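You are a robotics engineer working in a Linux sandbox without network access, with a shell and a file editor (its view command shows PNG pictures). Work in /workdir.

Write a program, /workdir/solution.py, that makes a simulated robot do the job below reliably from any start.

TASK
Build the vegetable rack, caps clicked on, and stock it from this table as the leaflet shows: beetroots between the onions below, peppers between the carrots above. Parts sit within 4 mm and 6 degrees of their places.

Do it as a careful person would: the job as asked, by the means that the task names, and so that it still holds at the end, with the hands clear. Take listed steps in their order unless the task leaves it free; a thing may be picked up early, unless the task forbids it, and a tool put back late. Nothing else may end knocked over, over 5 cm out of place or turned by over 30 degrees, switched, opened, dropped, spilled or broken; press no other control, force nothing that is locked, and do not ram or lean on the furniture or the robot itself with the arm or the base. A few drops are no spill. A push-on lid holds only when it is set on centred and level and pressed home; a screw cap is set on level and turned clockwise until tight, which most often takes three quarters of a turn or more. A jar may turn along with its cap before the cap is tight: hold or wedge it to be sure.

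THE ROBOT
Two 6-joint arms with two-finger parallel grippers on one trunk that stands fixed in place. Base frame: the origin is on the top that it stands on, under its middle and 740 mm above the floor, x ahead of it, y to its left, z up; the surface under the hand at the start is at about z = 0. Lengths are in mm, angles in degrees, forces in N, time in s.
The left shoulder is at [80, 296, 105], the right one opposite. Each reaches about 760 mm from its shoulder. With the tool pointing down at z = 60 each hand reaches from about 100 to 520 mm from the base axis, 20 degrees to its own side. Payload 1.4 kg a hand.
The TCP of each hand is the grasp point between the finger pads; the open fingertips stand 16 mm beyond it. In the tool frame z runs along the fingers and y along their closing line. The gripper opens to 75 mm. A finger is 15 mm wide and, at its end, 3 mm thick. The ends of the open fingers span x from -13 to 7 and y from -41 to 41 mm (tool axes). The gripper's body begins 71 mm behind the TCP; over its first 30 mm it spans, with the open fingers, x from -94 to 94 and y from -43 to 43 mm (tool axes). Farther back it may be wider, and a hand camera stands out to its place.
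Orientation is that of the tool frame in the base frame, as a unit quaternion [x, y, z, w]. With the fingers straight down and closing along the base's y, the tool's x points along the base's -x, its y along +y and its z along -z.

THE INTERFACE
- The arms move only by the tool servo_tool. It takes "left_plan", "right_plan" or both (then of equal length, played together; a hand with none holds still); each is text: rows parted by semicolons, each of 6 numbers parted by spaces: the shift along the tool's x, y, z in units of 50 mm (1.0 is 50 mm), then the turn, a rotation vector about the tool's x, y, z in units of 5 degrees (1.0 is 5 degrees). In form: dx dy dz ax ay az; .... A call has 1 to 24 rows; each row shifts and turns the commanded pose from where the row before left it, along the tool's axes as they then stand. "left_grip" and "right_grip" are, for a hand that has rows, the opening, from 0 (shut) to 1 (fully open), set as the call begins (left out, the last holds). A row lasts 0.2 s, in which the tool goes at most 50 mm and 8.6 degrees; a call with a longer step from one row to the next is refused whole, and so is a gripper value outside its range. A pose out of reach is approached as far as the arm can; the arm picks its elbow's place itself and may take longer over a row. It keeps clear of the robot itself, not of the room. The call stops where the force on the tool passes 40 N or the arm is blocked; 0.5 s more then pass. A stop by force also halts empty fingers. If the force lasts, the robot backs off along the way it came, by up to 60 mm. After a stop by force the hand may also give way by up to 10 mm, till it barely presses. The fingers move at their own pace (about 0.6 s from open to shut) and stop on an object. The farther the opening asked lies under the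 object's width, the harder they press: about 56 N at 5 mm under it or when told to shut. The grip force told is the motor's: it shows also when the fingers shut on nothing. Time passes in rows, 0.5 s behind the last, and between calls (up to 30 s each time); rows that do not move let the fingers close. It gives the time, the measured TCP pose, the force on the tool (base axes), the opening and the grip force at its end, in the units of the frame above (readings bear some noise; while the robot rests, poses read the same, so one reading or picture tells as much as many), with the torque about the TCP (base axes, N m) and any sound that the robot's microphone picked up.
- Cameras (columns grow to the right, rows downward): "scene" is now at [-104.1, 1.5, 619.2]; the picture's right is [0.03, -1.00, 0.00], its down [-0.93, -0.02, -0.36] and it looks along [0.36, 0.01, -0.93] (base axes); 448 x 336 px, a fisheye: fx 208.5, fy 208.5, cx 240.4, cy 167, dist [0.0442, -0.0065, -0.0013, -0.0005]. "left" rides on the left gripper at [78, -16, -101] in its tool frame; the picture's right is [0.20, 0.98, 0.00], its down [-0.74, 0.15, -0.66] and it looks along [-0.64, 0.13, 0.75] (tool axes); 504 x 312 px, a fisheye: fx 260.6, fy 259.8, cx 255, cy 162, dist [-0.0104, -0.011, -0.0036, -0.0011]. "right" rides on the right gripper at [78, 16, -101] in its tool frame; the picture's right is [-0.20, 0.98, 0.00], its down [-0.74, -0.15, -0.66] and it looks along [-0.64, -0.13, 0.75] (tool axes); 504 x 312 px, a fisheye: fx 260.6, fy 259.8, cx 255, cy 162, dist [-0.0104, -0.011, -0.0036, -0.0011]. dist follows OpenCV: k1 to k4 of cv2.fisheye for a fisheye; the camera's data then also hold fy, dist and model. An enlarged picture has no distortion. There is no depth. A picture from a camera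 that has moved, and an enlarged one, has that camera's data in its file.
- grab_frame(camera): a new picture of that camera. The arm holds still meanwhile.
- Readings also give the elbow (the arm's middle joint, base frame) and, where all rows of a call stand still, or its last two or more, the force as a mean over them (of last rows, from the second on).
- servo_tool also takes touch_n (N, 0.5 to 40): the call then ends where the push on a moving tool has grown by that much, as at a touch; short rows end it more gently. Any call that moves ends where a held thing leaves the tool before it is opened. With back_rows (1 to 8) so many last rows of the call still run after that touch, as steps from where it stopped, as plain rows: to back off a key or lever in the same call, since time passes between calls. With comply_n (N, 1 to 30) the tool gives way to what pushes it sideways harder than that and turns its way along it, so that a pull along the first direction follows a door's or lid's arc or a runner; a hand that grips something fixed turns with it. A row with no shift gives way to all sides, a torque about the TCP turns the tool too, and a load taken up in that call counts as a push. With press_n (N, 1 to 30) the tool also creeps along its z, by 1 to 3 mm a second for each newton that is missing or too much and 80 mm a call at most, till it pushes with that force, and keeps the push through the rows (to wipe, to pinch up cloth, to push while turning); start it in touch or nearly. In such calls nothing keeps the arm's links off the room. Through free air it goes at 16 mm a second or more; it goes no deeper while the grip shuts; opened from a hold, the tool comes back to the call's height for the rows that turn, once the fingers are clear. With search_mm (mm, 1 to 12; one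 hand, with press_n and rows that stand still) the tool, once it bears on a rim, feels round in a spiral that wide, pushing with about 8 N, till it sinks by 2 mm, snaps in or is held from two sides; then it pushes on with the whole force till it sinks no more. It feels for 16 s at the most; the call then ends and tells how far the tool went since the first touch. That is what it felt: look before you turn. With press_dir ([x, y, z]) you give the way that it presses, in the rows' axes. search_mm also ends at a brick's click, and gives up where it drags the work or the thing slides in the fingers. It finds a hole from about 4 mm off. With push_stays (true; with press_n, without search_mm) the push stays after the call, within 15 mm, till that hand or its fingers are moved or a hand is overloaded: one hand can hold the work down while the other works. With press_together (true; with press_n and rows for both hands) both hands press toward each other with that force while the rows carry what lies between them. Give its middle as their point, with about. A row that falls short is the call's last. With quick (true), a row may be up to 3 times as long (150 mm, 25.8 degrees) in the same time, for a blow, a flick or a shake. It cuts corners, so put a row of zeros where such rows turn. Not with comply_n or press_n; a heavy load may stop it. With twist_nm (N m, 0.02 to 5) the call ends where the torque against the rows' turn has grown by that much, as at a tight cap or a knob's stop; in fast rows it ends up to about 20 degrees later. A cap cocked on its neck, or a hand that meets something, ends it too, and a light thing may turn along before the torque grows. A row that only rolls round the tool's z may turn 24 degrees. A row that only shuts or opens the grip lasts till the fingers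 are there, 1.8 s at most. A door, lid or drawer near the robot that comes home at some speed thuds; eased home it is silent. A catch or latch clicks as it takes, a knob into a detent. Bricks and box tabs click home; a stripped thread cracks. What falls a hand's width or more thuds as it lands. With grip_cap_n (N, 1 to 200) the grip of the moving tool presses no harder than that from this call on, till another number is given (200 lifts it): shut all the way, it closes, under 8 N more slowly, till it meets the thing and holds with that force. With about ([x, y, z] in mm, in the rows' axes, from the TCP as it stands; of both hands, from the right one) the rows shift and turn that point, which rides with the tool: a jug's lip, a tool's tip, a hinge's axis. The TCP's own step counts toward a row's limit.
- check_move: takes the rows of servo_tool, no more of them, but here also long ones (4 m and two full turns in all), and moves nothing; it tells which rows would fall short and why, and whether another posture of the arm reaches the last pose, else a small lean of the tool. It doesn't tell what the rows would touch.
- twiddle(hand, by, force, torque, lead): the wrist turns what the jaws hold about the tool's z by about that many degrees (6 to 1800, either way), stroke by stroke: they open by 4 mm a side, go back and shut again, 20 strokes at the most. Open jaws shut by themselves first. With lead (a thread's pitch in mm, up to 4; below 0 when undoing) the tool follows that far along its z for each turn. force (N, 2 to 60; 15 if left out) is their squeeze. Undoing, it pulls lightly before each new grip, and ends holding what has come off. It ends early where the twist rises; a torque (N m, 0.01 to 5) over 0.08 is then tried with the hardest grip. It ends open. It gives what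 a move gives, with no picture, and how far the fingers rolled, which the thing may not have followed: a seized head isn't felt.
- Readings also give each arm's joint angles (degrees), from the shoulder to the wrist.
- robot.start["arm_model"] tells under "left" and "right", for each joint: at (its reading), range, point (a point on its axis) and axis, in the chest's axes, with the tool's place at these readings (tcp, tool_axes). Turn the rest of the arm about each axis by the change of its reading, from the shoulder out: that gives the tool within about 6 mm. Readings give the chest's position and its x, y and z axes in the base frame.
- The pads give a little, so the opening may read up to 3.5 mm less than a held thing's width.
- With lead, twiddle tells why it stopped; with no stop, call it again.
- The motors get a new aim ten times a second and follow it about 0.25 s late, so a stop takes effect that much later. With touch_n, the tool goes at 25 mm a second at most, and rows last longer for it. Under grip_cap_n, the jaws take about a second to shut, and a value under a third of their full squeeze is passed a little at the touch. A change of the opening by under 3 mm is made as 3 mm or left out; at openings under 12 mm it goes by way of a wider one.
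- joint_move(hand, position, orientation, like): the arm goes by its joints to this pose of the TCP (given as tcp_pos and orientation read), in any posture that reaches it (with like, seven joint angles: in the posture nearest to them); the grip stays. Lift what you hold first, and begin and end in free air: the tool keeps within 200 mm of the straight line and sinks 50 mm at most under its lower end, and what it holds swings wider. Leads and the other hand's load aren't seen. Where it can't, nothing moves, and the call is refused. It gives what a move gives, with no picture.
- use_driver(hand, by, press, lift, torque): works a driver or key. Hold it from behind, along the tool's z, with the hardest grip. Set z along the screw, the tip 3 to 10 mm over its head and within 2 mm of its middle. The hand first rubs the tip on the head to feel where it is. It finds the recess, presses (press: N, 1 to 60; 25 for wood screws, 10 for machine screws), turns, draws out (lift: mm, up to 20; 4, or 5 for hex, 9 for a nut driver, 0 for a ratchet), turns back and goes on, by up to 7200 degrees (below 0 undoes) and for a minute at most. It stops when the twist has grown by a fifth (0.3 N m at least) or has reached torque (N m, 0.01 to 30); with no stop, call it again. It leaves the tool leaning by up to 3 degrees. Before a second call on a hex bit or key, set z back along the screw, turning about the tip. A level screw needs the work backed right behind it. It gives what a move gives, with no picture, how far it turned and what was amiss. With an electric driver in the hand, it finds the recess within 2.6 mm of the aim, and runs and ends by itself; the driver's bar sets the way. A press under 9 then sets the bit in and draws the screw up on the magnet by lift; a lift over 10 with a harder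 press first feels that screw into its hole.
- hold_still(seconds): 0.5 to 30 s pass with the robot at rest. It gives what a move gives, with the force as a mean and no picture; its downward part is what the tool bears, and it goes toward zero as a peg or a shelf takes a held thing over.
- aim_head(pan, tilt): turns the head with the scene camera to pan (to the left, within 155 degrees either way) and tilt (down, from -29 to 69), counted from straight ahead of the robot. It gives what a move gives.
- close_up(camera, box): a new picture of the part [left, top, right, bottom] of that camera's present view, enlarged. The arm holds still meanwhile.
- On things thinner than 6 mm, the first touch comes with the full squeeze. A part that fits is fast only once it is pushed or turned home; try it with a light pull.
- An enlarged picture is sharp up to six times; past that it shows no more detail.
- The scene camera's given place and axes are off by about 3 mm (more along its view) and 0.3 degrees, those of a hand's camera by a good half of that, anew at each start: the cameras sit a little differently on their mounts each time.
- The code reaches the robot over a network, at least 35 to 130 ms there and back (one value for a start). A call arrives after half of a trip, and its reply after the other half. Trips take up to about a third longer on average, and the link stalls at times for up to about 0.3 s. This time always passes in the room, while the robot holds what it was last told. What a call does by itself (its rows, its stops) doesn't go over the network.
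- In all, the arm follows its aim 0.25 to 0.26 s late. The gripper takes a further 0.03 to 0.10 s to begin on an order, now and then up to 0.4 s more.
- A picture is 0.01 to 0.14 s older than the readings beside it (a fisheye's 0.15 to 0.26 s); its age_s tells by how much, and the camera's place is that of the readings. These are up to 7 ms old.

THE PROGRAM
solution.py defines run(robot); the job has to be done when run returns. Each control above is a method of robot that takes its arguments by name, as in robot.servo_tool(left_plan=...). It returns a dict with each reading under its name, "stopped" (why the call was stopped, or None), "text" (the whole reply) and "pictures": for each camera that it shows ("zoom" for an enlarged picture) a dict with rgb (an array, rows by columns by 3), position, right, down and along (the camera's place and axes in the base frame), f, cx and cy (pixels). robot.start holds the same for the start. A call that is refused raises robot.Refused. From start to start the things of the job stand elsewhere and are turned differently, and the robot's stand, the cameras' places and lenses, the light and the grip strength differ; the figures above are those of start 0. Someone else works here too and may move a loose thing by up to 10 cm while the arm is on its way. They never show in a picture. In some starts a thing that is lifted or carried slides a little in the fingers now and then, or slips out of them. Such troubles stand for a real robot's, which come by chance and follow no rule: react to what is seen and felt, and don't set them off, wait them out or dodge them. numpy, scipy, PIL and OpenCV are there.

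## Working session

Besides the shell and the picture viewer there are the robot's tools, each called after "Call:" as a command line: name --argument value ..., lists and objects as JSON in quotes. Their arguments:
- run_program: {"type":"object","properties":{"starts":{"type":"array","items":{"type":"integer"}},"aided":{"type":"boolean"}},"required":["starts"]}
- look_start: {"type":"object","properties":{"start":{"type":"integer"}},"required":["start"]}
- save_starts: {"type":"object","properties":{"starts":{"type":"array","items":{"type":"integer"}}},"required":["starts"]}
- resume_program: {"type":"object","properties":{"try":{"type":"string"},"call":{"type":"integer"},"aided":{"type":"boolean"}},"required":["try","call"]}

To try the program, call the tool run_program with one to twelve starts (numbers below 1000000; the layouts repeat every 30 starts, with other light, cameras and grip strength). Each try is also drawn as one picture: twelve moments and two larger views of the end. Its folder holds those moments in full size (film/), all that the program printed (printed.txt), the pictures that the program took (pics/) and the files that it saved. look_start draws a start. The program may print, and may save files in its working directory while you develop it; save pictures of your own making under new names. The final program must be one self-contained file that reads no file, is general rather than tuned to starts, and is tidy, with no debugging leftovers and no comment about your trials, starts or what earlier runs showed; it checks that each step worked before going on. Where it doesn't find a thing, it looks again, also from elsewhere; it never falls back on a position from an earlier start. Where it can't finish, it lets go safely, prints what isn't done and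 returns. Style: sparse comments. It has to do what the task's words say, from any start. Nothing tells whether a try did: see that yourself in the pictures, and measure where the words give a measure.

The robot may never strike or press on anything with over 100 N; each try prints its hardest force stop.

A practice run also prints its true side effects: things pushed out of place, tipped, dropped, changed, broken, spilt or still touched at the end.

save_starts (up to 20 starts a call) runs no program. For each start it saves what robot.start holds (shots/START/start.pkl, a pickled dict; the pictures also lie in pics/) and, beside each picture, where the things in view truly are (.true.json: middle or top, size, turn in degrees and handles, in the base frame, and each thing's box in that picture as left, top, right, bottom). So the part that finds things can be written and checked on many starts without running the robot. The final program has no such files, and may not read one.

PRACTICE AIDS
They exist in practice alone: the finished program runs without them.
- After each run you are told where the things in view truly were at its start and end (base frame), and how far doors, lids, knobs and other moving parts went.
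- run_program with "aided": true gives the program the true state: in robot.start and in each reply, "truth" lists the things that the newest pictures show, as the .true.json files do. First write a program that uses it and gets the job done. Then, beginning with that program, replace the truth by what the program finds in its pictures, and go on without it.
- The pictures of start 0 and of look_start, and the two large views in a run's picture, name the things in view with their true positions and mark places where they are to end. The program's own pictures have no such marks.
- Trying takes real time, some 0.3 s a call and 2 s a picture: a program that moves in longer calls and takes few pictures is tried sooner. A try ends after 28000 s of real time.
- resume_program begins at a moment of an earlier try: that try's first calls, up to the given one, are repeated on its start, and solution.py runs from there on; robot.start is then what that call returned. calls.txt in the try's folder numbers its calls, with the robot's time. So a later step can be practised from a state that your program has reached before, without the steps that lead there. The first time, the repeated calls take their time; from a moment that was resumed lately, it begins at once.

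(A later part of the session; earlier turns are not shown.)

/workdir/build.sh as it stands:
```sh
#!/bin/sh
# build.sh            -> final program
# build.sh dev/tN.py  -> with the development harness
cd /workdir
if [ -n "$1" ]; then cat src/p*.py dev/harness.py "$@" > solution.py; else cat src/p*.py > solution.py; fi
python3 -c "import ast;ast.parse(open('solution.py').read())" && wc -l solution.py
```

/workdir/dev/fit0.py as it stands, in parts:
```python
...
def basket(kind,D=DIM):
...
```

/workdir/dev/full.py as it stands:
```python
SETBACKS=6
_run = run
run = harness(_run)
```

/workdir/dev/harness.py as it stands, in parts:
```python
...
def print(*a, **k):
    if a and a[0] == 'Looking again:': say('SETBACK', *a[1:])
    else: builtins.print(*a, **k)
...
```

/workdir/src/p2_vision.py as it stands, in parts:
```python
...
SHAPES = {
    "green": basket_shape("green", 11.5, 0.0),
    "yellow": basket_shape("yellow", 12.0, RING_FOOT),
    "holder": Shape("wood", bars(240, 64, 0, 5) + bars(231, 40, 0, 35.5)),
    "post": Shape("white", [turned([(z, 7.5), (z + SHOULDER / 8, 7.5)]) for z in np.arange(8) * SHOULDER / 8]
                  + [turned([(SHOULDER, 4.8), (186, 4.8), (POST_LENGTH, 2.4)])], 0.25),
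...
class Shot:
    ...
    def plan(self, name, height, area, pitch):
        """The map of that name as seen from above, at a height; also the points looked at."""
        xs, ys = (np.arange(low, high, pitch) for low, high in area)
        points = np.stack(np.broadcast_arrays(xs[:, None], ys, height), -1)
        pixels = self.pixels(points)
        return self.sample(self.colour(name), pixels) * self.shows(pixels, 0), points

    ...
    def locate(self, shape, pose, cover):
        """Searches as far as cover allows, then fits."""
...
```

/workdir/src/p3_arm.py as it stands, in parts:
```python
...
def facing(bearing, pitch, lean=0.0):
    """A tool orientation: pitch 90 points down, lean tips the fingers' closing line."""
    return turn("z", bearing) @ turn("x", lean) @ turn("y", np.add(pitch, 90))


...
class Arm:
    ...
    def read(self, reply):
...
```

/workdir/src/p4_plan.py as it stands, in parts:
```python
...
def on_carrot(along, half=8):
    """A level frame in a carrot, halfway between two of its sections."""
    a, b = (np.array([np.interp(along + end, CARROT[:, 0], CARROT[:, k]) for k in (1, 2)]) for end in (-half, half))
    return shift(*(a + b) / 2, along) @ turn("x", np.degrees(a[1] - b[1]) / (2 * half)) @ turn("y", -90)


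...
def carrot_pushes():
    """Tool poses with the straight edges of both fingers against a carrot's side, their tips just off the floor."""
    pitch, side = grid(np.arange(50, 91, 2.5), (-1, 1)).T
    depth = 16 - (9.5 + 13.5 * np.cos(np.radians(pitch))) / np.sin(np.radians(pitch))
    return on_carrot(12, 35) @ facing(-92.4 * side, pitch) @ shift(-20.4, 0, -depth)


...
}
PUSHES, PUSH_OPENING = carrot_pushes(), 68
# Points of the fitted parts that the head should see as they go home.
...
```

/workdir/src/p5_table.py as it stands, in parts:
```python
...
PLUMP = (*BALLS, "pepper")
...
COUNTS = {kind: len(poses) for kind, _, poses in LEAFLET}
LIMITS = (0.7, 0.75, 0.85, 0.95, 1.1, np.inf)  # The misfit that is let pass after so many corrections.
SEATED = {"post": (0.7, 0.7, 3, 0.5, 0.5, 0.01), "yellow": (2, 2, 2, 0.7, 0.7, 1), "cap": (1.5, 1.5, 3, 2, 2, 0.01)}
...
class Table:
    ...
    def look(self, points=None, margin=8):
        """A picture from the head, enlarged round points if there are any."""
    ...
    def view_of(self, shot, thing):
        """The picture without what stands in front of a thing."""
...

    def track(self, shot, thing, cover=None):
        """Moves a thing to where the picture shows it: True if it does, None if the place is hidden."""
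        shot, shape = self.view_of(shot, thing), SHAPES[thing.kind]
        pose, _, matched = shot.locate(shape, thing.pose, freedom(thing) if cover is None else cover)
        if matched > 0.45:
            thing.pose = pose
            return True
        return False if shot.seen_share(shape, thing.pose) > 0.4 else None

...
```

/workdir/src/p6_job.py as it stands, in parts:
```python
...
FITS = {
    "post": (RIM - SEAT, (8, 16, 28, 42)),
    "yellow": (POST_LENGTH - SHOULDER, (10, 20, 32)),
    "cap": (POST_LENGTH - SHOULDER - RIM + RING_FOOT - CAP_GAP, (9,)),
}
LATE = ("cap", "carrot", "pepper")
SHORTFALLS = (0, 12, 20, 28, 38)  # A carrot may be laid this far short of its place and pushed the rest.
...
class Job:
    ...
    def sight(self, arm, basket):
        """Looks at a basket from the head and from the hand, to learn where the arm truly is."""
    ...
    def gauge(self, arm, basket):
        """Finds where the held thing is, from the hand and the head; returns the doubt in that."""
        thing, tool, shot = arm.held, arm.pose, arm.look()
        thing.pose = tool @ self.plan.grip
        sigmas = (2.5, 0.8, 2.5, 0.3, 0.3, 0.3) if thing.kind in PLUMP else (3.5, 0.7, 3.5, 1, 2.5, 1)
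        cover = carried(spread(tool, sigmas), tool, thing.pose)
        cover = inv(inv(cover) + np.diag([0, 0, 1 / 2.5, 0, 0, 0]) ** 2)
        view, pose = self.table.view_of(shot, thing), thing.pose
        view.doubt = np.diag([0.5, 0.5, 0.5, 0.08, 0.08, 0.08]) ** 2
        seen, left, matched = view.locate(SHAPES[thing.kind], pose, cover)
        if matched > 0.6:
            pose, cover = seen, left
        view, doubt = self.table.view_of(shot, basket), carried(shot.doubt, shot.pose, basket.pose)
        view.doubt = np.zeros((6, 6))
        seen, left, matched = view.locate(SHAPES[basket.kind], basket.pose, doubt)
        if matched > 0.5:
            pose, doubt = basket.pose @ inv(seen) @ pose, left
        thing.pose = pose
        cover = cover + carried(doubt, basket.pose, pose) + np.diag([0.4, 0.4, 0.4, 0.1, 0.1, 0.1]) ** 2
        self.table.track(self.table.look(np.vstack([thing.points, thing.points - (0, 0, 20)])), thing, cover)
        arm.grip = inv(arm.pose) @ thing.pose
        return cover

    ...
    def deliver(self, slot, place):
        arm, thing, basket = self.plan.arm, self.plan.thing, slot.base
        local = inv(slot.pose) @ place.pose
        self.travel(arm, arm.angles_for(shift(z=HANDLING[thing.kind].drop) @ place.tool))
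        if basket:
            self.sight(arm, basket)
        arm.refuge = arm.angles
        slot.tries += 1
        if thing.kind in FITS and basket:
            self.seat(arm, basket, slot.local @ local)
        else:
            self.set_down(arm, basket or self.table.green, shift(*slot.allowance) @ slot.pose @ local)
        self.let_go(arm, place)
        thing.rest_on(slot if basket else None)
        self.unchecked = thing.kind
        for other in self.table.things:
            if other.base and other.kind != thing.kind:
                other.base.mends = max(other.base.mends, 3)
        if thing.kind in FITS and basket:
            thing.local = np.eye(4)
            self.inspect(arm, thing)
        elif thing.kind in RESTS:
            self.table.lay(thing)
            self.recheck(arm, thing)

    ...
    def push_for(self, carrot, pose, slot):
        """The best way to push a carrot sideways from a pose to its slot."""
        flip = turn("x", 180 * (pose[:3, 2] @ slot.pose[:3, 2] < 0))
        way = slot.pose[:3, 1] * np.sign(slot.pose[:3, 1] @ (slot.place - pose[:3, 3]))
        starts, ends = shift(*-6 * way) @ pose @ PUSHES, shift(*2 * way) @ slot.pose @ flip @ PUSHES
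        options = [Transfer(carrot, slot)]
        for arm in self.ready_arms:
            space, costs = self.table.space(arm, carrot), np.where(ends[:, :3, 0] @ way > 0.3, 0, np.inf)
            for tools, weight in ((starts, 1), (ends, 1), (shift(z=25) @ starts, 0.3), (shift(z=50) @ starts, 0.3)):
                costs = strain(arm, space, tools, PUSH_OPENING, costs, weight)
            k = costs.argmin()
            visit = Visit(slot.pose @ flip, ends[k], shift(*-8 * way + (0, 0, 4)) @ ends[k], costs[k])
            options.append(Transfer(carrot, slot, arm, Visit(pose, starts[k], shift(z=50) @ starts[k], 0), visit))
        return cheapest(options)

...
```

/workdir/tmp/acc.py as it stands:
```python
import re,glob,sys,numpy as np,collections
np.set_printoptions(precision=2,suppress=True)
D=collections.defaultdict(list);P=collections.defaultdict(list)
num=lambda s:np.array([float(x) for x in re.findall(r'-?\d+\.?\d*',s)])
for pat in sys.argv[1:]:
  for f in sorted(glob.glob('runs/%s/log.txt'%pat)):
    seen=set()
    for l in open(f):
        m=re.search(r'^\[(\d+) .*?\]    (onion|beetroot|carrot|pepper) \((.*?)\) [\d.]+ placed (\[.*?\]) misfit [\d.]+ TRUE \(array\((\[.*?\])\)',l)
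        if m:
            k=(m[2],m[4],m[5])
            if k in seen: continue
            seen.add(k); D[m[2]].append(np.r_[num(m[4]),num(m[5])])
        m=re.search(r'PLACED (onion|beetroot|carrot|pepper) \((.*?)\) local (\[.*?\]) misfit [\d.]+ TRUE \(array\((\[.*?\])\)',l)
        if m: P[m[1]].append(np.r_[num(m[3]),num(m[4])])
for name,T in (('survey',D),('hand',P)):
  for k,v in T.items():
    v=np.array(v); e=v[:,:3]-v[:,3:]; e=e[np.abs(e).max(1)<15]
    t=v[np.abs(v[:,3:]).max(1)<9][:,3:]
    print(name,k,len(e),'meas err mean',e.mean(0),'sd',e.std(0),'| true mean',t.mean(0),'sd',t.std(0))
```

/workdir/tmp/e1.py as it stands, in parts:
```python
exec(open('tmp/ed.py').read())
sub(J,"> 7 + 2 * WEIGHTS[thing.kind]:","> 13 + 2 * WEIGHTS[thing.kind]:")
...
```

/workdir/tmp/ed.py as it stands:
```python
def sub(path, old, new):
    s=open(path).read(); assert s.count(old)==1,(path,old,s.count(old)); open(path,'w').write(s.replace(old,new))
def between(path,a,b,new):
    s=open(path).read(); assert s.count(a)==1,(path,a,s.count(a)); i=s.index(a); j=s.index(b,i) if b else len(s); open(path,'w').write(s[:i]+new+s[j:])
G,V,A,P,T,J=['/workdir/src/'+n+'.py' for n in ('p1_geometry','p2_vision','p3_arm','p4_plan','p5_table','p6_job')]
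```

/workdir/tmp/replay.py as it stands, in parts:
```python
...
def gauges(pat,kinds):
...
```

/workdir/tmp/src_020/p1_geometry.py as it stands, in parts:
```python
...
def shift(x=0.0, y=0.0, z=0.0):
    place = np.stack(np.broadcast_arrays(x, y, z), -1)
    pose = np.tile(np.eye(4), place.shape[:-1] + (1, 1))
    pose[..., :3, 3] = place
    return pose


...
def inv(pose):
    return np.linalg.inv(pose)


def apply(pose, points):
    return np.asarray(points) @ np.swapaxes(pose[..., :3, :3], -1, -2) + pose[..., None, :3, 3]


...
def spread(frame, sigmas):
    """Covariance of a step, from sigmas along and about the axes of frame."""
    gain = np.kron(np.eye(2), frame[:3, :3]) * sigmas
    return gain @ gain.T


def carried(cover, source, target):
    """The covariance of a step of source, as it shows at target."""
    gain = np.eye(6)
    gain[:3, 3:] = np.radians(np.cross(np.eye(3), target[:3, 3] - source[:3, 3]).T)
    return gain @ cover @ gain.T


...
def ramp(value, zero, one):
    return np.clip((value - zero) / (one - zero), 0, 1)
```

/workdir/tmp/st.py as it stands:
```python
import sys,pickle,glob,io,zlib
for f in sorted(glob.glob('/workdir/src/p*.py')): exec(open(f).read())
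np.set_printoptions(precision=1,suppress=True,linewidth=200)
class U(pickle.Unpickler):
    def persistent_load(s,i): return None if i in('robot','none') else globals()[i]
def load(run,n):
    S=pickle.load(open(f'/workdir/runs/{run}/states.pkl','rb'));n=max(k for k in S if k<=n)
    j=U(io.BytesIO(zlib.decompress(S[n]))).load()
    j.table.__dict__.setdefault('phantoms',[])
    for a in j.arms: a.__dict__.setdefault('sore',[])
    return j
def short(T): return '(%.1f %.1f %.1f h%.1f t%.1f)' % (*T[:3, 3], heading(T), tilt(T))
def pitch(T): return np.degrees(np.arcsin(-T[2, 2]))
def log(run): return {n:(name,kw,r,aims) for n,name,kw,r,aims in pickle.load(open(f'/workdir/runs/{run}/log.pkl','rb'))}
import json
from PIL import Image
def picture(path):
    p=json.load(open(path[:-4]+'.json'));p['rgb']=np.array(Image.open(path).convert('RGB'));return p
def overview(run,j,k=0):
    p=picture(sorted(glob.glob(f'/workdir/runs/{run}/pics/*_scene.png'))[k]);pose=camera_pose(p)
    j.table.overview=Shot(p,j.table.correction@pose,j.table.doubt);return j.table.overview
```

```bash
cd /workdir; python3 tmp/acc.py '024*'; grep -h MEND runs/024*/log.txt | cut -c1-170 | head -40
```

```text
survey onion 132 meas err mean [ 0.3  -0.32  0.  ] sd [0.8 1.  0. ] | true mean [ 0.48 -0.05  0.  ] sd [0.98 1.19 0.  ]
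survey beetroot 49 meas err mean [ 0.28 -0.26  0.  ] sd [0.39 0.61 0.  ] | true mean [0.4  0.36 0.  ] sd [0.76 1.43 0.  ]
survey carrot 82 meas err mean [ 0.3  -0.55 -0.11] sd [0.4  0.68 0.85] | true mean [-0.11 -0.65 -0.26] sd [0.32 1.69 1.61]
survey pepper 54 meas err mean [ 0.54 -0.13 -0.01] sd [0.58 0.77 0.09] | true mean [-0.2  -1.77  0.  ] sd [1.43 1.91 0.  ]
hand onion 41 meas err mean [ 0.27 -0.51  0.  ] sd [1.07 1.09 0.  ] | true mean [ 0.56 -0.02  0.  ] sd [1.01 1.17 0.  ]
hand beetroot 20 meas err mean [-0.08 -0.52  0.  ] sd [0.4  0.92 0.  ] | true mean [0.35 0.18 0.  ] sd [0.75 1.33 0.  ]
hand carrot 20 meas err mean [ 0.3  -0.67  1.36] sd [0.48 0.97 1.41] | true mean [-0.2  -0.67  0.11] sd [0.4  1.02 1.08]
hand pepper 37 meas err mean [ 0.8   0.68 -0.03] sd [0.72 1.6  0.1 ] | true mean [-0.29 -1.73  0.  ] sd [1.51 1.88 0.  ]
[205 306s] MEND onion [ 2.8 -1.3  0. ] misfit 0.78 0 TRUE (array([3.1, 0.3, 0. ]), 177.0, 16)
[862 1234s] MEND carrot [ -0.3 -11.3   1.3] misfit 2.84 0 TRUE (array([  0. , -10. ,  -2.1]), 100.0, 10)
[925 1328s] MEND carrot [-0.1 -1.5 -3.8] misfit 1.02 1 TRUE (array([ 0. , -0.5, -4.5]), 100.0, 10)
[925 1328s] MEND carrot [-0.1 -1.5 -3.8] misfit 1.02 2 TRUE (array([ 0. , -0.5, -4.5]), 100.0, 10)
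[925 1328s] MEND carrot [-0.1 -1.5 -3.8] misfit 1.02 3 TRUE (array([ 0. , -0.5, -4.5]), 100.0, 10)
[925 1328s] MEND carrot [ 0.5 -3.2 -0.1] misfit 0.81 0 TRUE (array([ 0. , -1.8,  0. ]), 100.0, 10)
[925 1328s] MEND carrot [ 0.5 -3.2 -0.1] misfit 0.81 1 TRUE (array([ 0. , -1.8,  0. ]), 100.0, 10)
[599 917s] MEND carrot [ -0.1 -39.4   1.8] misfit 9.86 0 TRUE (array([  0. , -39. ,  -0.5]), 81.0, 9)
[715 1101s] MEND pepper [ 0.1 -3.1  0.1] misfit 0.77 0 TRUE (array([-1. , -4.1,  0. ]), 76.0, 2)
[720 1043s] MEND carrot [  0.1 -19.3   0.2] misfit 4.82 0 TRUE (array([  0. , -17.9,   0.2]), 94.0, 10)
[846 1226s] MEND pepper [ 3.1 -1.8  0. ] misfit 0.89 0 TRUE (array([ 2.9, -0.1,  0. ]), 57.0, 3)
[882 1271s] MEND pepper [ 2.9 -0.1 -0.1] misfit 0.74 0 TRUE (array([2.2, 0.8, 0. ]), 126.0, 3)
[918 1314s] MEND pepper [ 0.1 -3.5 -0.1] misfit 0.89 1 TRUE (array([-0.1, -3.1,  0. ]), 121.0, 3)
[711 1094s] MEND carrot [ -0.  -39.6  -0.4] misfit 9.90 0 TRUE (array([ -1. , -39.7,  -1.6]), 98.0, 9)
[768 1190s] MEND carrot [ -0.  -10.1  -2.5] misfit 2.60 1 TRUE (array([  0. , -10.3,  -2.5]), 97.0, 9)
[793 1229s] MEND carrot [ 0.1 -4.2 -3.1] misfit 1.29 2 TRUE (array([ 0. , -3.2, -2.5]), 97.0, 9)
[884 1375s] MEND pepper [ 1.2 -3.   0.1] misfit 0.80 0 TRUE (array([ 1. , -3.3,  0. ]), 94.0, 3)
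[922 1424s] MEND pepper [ 0.  -3.1  0.1] misfit 0.77 1 TRUE (array([-0. , -3.2,  0. ]), 93.0, 3)
[961 1474s] MEND pepper [-1.  -6.2  0. ] misfit 1.57 0 TRUE (array([-1.2, -5.8,  0. ]), 55.0, 3)
[998 1523s] MEND pepper [-1.6 -2.9 -0. ] misfit 0.81 1 TRUE (array([-1.8, -2.6,  0. ]), 53.0, 3)
[653 988s] MEND carrot [ -0.  -37.6   1.2] misfit 9.40 0 TRUE (array([  0. , -38. ,  -0.3]), 84.0, 9)
[707 1075s] MEND carrot [ 0.2 -5.5 -1.9] misfit 1.46 1 TRUE (array([ 0. , -5. , -2.7]), 83.0, 9)
[803 1223s] MEND pepper [ 0.8 -3.5 -0. ] misfit 0.90 0 TRUE (array([ 0. , -2.6,  0. ]), 36.0, 3)
[723 1138s] MEND carrot [ -0.1 -19.8   3.6] misfit 5.03 0 TRUE (array([  0. , -20.9,   1.5]), 87.0, 9)
[781 1235s] MEND carrot [ 0.3 -2.3  2.4] misfit 0.83 1 TRUE (array([ 0. , -1.8,  2.5]), 87.0, 9)
[845 1336s] MEND pepper [ 2.9  1.8 -0.2] misfit 0.86 0 TRUE (array([1.9, 2.4, 0. ]), 142.0, 3)
[725 1120s] MEND carrot [ -0.  -19.   -3.1] misfit 4.80 0 TRUE (array([  0. , -18.6,  -6.2]), 77.0, 9)
[786 1211s] MEND carrot [ 0.2  2.3 -2.3] misfit 0.82 1 TRUE (array([-1. ,  3.4, -4.1]), 76.0, 10)
[849 1308s] MEND carrot [ 0.2  2.7 -2.8] misfit 0.98 3 TRUE (array([-1. ,  2.7, -2.9]), 76.0, 9)
[849 1308s] MEND pepper [ 2.3 -1.8  0. ] misfit 0.72 0 TRUE (array([ 2.3, -1.4,  0. ]), 132.0, 3)
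[887 1356s] MEND carrot [-0.2 -2.5 -3. ] misfit 0.98 3 TRUE (array([-1. , -1.2,  0.5]), 77.0, 10)
[734 1116s] MEND carrot [  0.  -38.4   0.9] misfit 9.60 0 TRUE (array([  0. , -38.6,  -0.6]), 102.0, 10)
[864 1316s] MEND pepper [-0.8 -3.5 -0. ] misfit 0.91 0 TRUE (array([-2.5, -2.4,  0. ]), 56.0, 3)
[904 1368s] MEND pepper [-1.  -3.1 -0. ] misfit 0.82 1 TRUE (array([-2.5, -2.4,  0. ]), 48.0, 3)
[762 1123s] MEND carrot [ -0.  -39.    3.5] misfit 9.79 0 TRUE (array([ -1. , -39.1,   3.4]), 94.0, 9)
[827 1216s] MEND carrot [-0.1 -6.6  1.2] misfit 1.69 1 TRUE (array([-1. , -6. ,  1.5]), 91.0, 10)
[857 1256s] MEND carrot [-0.  -3.4 -0.5] misfit 0.87 0 TRUE (array([ 0. , -2. , -0.8]), 92.0, 10)
[857 1256s] MEND carrot [-0.  -3.4 -0.5] misfit 0.87 1 TRUE (array([ 0. , -2. , -0.8]), 92.0, 10)
[857 1256s] MEND carrot [-0.  -3.4 -0.5] misfit 0.87 2 TRUE (array([ 0. , -2. , -0.8]), 92.0, 10)
[932 1370s] MEND pepper [ 0.3 -3.5  0.1] misfit 0.88 0 TRUE (array([ 0.9, -2.6,  0. ]), 81.0, 3)
```

```bash
cd /workdir; cat > tmp/e2.py <<'EOF'
exec(open('tmp/ed.py').read())
sub(J,"""        sigmas = (2.5, 0.8, 2.5, 0.3, 0.3, 0.3) if thing.kind in PLUMP else (3.5, 0.7, 3.5, 1, 2.5, 1)
        cover = carried(spread(tool, sigmas), tool, thing.pose)
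""","""        cover = carried(spread(tool, GRIP_SIGMAS[thing.kind]), tool, thing.pose)
""")
sub(J,"""LATE = (""","""GRIP_SIGMAS = {**dict.fromkeys(FITS, (3.5, 0.7, 3.5, 1, 2.5, 1)), **dict.fromkeys(PLUMP, (2.5, 0.8, 2.5, 0.3, 0.3, 0.3)),
               "carrot": (1.1, 0.7, 1.1, 0.6, 1.2, 0.6)}
LATE = (""")
sub(J,"""        way = slot.pose[:3, 1] * np.sign(slot.pose[:3, 1] @ (slot.place - pose[:3, 3]))
""","""        _, aside, along = -apply(inv(slot.pose), [pose[:3, 3]])[0]
        way = slot.pose[:3, :3] @ (0, np.sign(aside), np.clip(along / max(abs(aside), 1), -0.7, 0.7))
""")
sub(J,"np.where(ends[:, :3, 0] @ way > 0.3, 0, np.inf)","np.where(ends[:, :3, 0] @ way > 0.3, PUSH_COSTS, np.inf)")
sub(P,"""    return on_carrot(12, 35) @ facing(-92.4 * side, pitch) @ shift(-20.4, 0, -depth)""",
"""    return on_carrot(12, 35) @ facing(-92.4 * side, pitch) @ shift(-20.4, 0, -depth), 4 * ramp(pitch, 75, 55) ** 2""")
sub(P,"PUSHES, PUSH_OPENING = carrot_pushes(), 68","(PUSHES, PUSH_COSTS), PUSH_OPENING = carrot_pushes(), 68")
sub(T,"LIMITS = (0.7, 0.75, 0.85, 0.95, 1.1, np.inf)","LIMITS = (0.62, 0.62, 0.68, 0.72, 0.78, 0.85, 1.0, np.inf)")
sub(J,"max(other.base.mends, 3)","max(other.base.mends, 4)")
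EOF
python3 tmp/e2.py
cat > tmp/pq.py <<'EOF'
exec(open('/workdir/tmp/replay.py').read())
np.set_printoptions(precision=1,suppress=True,linewidth=200)
def gauge(self, arm, basket):
    thing, tool, shot = arm.held, arm.pose, arm.look()
    thing.pose = tool @ self.plan.grip
    cover = carried(spread(tool, GRIP_SIGMAS[thing.kind]), tool, thing.pose)
    cover = inv(inv(cover) + np.diag([0, 0, 1 / 2.5, 0, 0, 0]) ** 2)
    view, pose = self.table.view_of(shot, thing), thing.pose
    out=[pose]
    view.doubt = np.diag([0.5, 0.5, 0.5, 0.08, 0.08, 0.08]) ** 2
    seen, left, matched = view.locate(SHAPES[thing.kind], pose, cover)
    if matched > 0.6:
        pose, cover = seen, left
    view, doubt = self.table.view_of(shot, basket), carried(shot.doubt, shot.pose, basket.pose)
    view.doubt = np.zeros((6, 6))
    seen, left, m2 = view.locate(SHAPES[basket.kind], basket.pose, doubt)
    if m2 > 0.5:
        pose, doubt = basket.pose @ inv(seen) @ pose, left
    out.append(pose)
    cover = cover + carried(doubt, basket.pose, pose) + np.diag([0.4, 0.4, 0.4, 0.1, 0.1, 0.1]) ** 2
    thing.pose=pose
    head=self.table.look(np.vstack([thing.points, thing.points - (0, 0, 20)]))
    head=self.table.view_of(head,thing)
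    p,_,m3=head.locate(SHAPES[thing.kind],pose,cover)
    out.append(p)
    return out,matched,m2,m3
R=[]
for run,n,j,arm,true,yaw,t in gauges('024*',['post']):
    b=j.plan.slot.base
    try:
        j.sight(arm,b);out,m,m2,m3=gauge(j,arm,b)
    except Exception as e:
        continue
    e=[(true-p[:3,3]) for p in out]
    R.append(e);print(run,n,'%.2f %.2f %.2f'%(m,m2,m3),*e,flush=True)
R=np.array(R);print(R.mean(0));print(np.sqrt((R**2).mean(0)))
EOF
OMP_NUM_THREADS=1 python3 tmp/pq.py | tail -50
```

```text
024_start63 378 0.95 0.00 1.00 [ 0.1  2.6 96.9] [ 2.3 -0.6 98.5] [-3.2  2.6 95.9]Traceback (most recent call last):
  File "/workdir/tmp/pq.py", line 28, in <module>
    for run,n,j,arm,true,yaw,t in gauges('024*',['post']):
                                  ~~~~~~^^^^^^^^^^^^^^^^^
  File "<string>", line 25, in gauges
  File "<string>", line 118, in read
KeyError: 'left_tcp_pos'
```

```bash
cd /workdir; grep -h -B1 "gauge" runs/024*/log.txt runs/023*/log.txt | grep -o "fit \(post\|cap\|yellow\|carrot\|pepper\|onion\|beetroot\) cam448 m[01]\.[0-9]" | sort | uniq -c | awk '{printf "%s %s %s; ", $3,$5,$1}'; echo; grep -m3 -B4 "gauge" runs/024_start70/log.txt | cut -c1-220 | head -20
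```

```text
beetroot m0.0 14; beetroot m0.4 2; beetroot m0.5 6; beetroot m0.6 7; beetroot m0.7 4; beetroot m0.8 5; cap m0.0 122; cap m0.3 7; cap m0.4 23; cap m0.5 2; carrot m0.0 7; carrot m0.4 1; carrot m0.5 1; carrot m0.6 3; carrot m0.7 5; carrot m0.8 7; carrot m0.9 20; carrot m1.0 13; onion m0.0 36; onion m0.4 1; onion m0.5 2; onion m0.6 8; onion m0.7 10; onion m0.8 11; onion m0.9 5; onion m1.0 3; pepper m0.3 2; pepper m0.4 3; pepper m0.5 2; pepper m0.6 5; pepper m0.7 20; pepper m0.8 33; post m0.5 1; post m0.6 1; post m0.7 1; post m0.8 35; post m0.9 21; post m1.0 158; yellow m0.7 8; yellow m0.8 19; yellow m0.9 26; 
[83 141s]    learn right 7 miss [ 1.3 -1.1 -0.6  0.2  0.5 -0.1] tcp moved [ 0.3 -0.   0.1] left [ 0.5 -0.6 -0.4  0.1  0.4 -0.1]
[84 141s]    fit onion cam504 m0.70 (300.7 -419.9 78.0 h84.3 t0.8) moved [ 0.1 -1.  -0.6  0.  -0.  -0. ] sd [0.8 1.3 1.5 0.3 0.3 0.3]
[84 141s]    fit green cam504 m0.84 (270.9 -340.4 0.2 h84.3 t0.1) moved [ 0.3  0.3  0.2 -0.1 -0.1  0.1] sd [0.1 0.2 0.2 0.1 0.1 0.1]
[85 141s]    fit onion cam448 m0.00 (300.4 -420.3 77.7 h84.2 t0.6) moved [0. 0. 0. 0. 0. 0.] sd [0.9 1.3 1.6 0.3 0.3 0.3]
[85 141s]    gauge (300.4 -420.3 77.7 h84.2 t0.6) grip moved [-0.2 -1.4 -0.8  0.1  0.1 -0.1] TRUE ([303.0, -416.0, 77.0], array([ 2.6,  4.3, -0.7]), -143.0, 16) (array([ 2.4,  3.7, -0. ]),)
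--
[104 174s]    learn right 8 miss [-0.2  1.   0.1 -0.   0.1 -0.3] tcp moved [ 0.   0.  -0.3] left [-0.2  0.8  0.2 -0.   0.1 -0.3]
[105 174s]    fit onion cam504 m0.97 (230.0 -413.0 77.0 h23.8 t0.6) moved [ 0.3 -0.   0.  -0.   0.   0. ] sd [1.4 0.6 1.5 0.3 0.3 0.3]
[105 174s]    fit green cam504 m0.87 (270.6 -340.6 0.2 h84.4 t0.1) moved [-0.   0.1  0.2 -0.  -0.   0.2] sd [0.2 0.1 0.2 0.1 0.1 0.1]
[106 174s]    fit onion cam448 m0.67 (229.6 -413.1 76.9 h23.6 t0.6) moved [-0.2 -0.1  0.1  0.   0.  -0. ] sd [1.  0.7 1.2 0.3 0.3 0.3]
[106 174s]    gauge (229.6 -413.1 76.9 h23.6 t0.6) grip moved [-0.1 -0.1 -0.   0.   0.  -0.2] TRUE ([234.0, -410.0, 77.0], array([4.4, 3.1, 0.1]), -64.0, 16) (array([ 2.4,  3.7, -0.1]),)
--
[127 215s]    learn right 9 miss [ 1.3 -0.8 -0.2 -0.1  0.5 -0.1] tcp moved [ 0.  -0.2 -0.1] left [ 1.  -0.5 -0.3 -0.1  0.4 -0.1]
[128 215s]    fit onion cam504 m1.00 (312.8 -271.5 77.3 h-96.0 t0.5) moved [ 0.5  0.3 -0.3 -0.  -0.   0. ] sd [0.6 1.3 1.5 0.3 0.3 0.3]
[128 215s]    fit green cam504 m0.80 (270.9 -340.0 -0.1 h84.3 t0.1) moved [ 0.4  0.6 -0.2  0.  -0.1  0. ] sd [0.1 0.1 0.2 0.1 0.1 0.1]
[129 215s]    fit onion cam448 m0.73 (312.5 -272.4 77.1 h-96.0 t0.4) moved [-0.1 -0.3 -0.3 -0.   0.   0. ] sd [0.7 0.9 1.2 0.3 0.3 0.3]
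[129 215s]    gauge (312.5 -272.4 77.1 h-96.0 t0.4) grip moved [ 0.3 -0.7 -0.5 -0.1  0.1 -0. ] TRUE ([316.0, -270.0, 77.0], array([ 3.5,  2.4, -0.1]), 97.0, 16) (array([ 2.5,  3.7, -0.1]),)
```

```bash
cd /workdir; cat > tmp/e3.py <<'EOF'
exec(open('tmp/ed.py').read())
sub(T,"def track(self, shot, thing, cover=None):","def track(self, shot, thing, cover=None, least=0.45):")
sub(T,"        if matched > 0.45:\n            thing.pose = pose","        if matched > least:\n            thing.pose = pose")
sub(J,"""        self.table.track(self.table.look(np.vstack([thing.points, thing.points - (0, 0, 20)])), thing, cover)
""","""        shot = self.table.look(np.vstack([thing.points, thing.points - (0, 0, 20)]))
        self.table.track(shot, thing, cover, 0.72 if thing.kind == "post" else 0.45)
""")
EOF
python3 tmp/e3.py; grep -n "track" dev/harness.py; ./build.sh dev/full.py; cp -r src src_bak_1600; OMP_NUM_THREADS=1 timeout 500 python3 dev/offline.py 2 2>&1 | tail -30 | cut -c1-160
```

```text
2253 solution.py
2 41s [ 251. -343.] |oni r2p72 r3p75 r1p80 r3p75 |bee r0p70 r0p80 |car *r12p82 *r13p90 |pos r1p50 r0p60 r0p60 r0p55 |yel r4p55h0.4 |cap r4p65 r5p60 r7p50h0.4 r8
```

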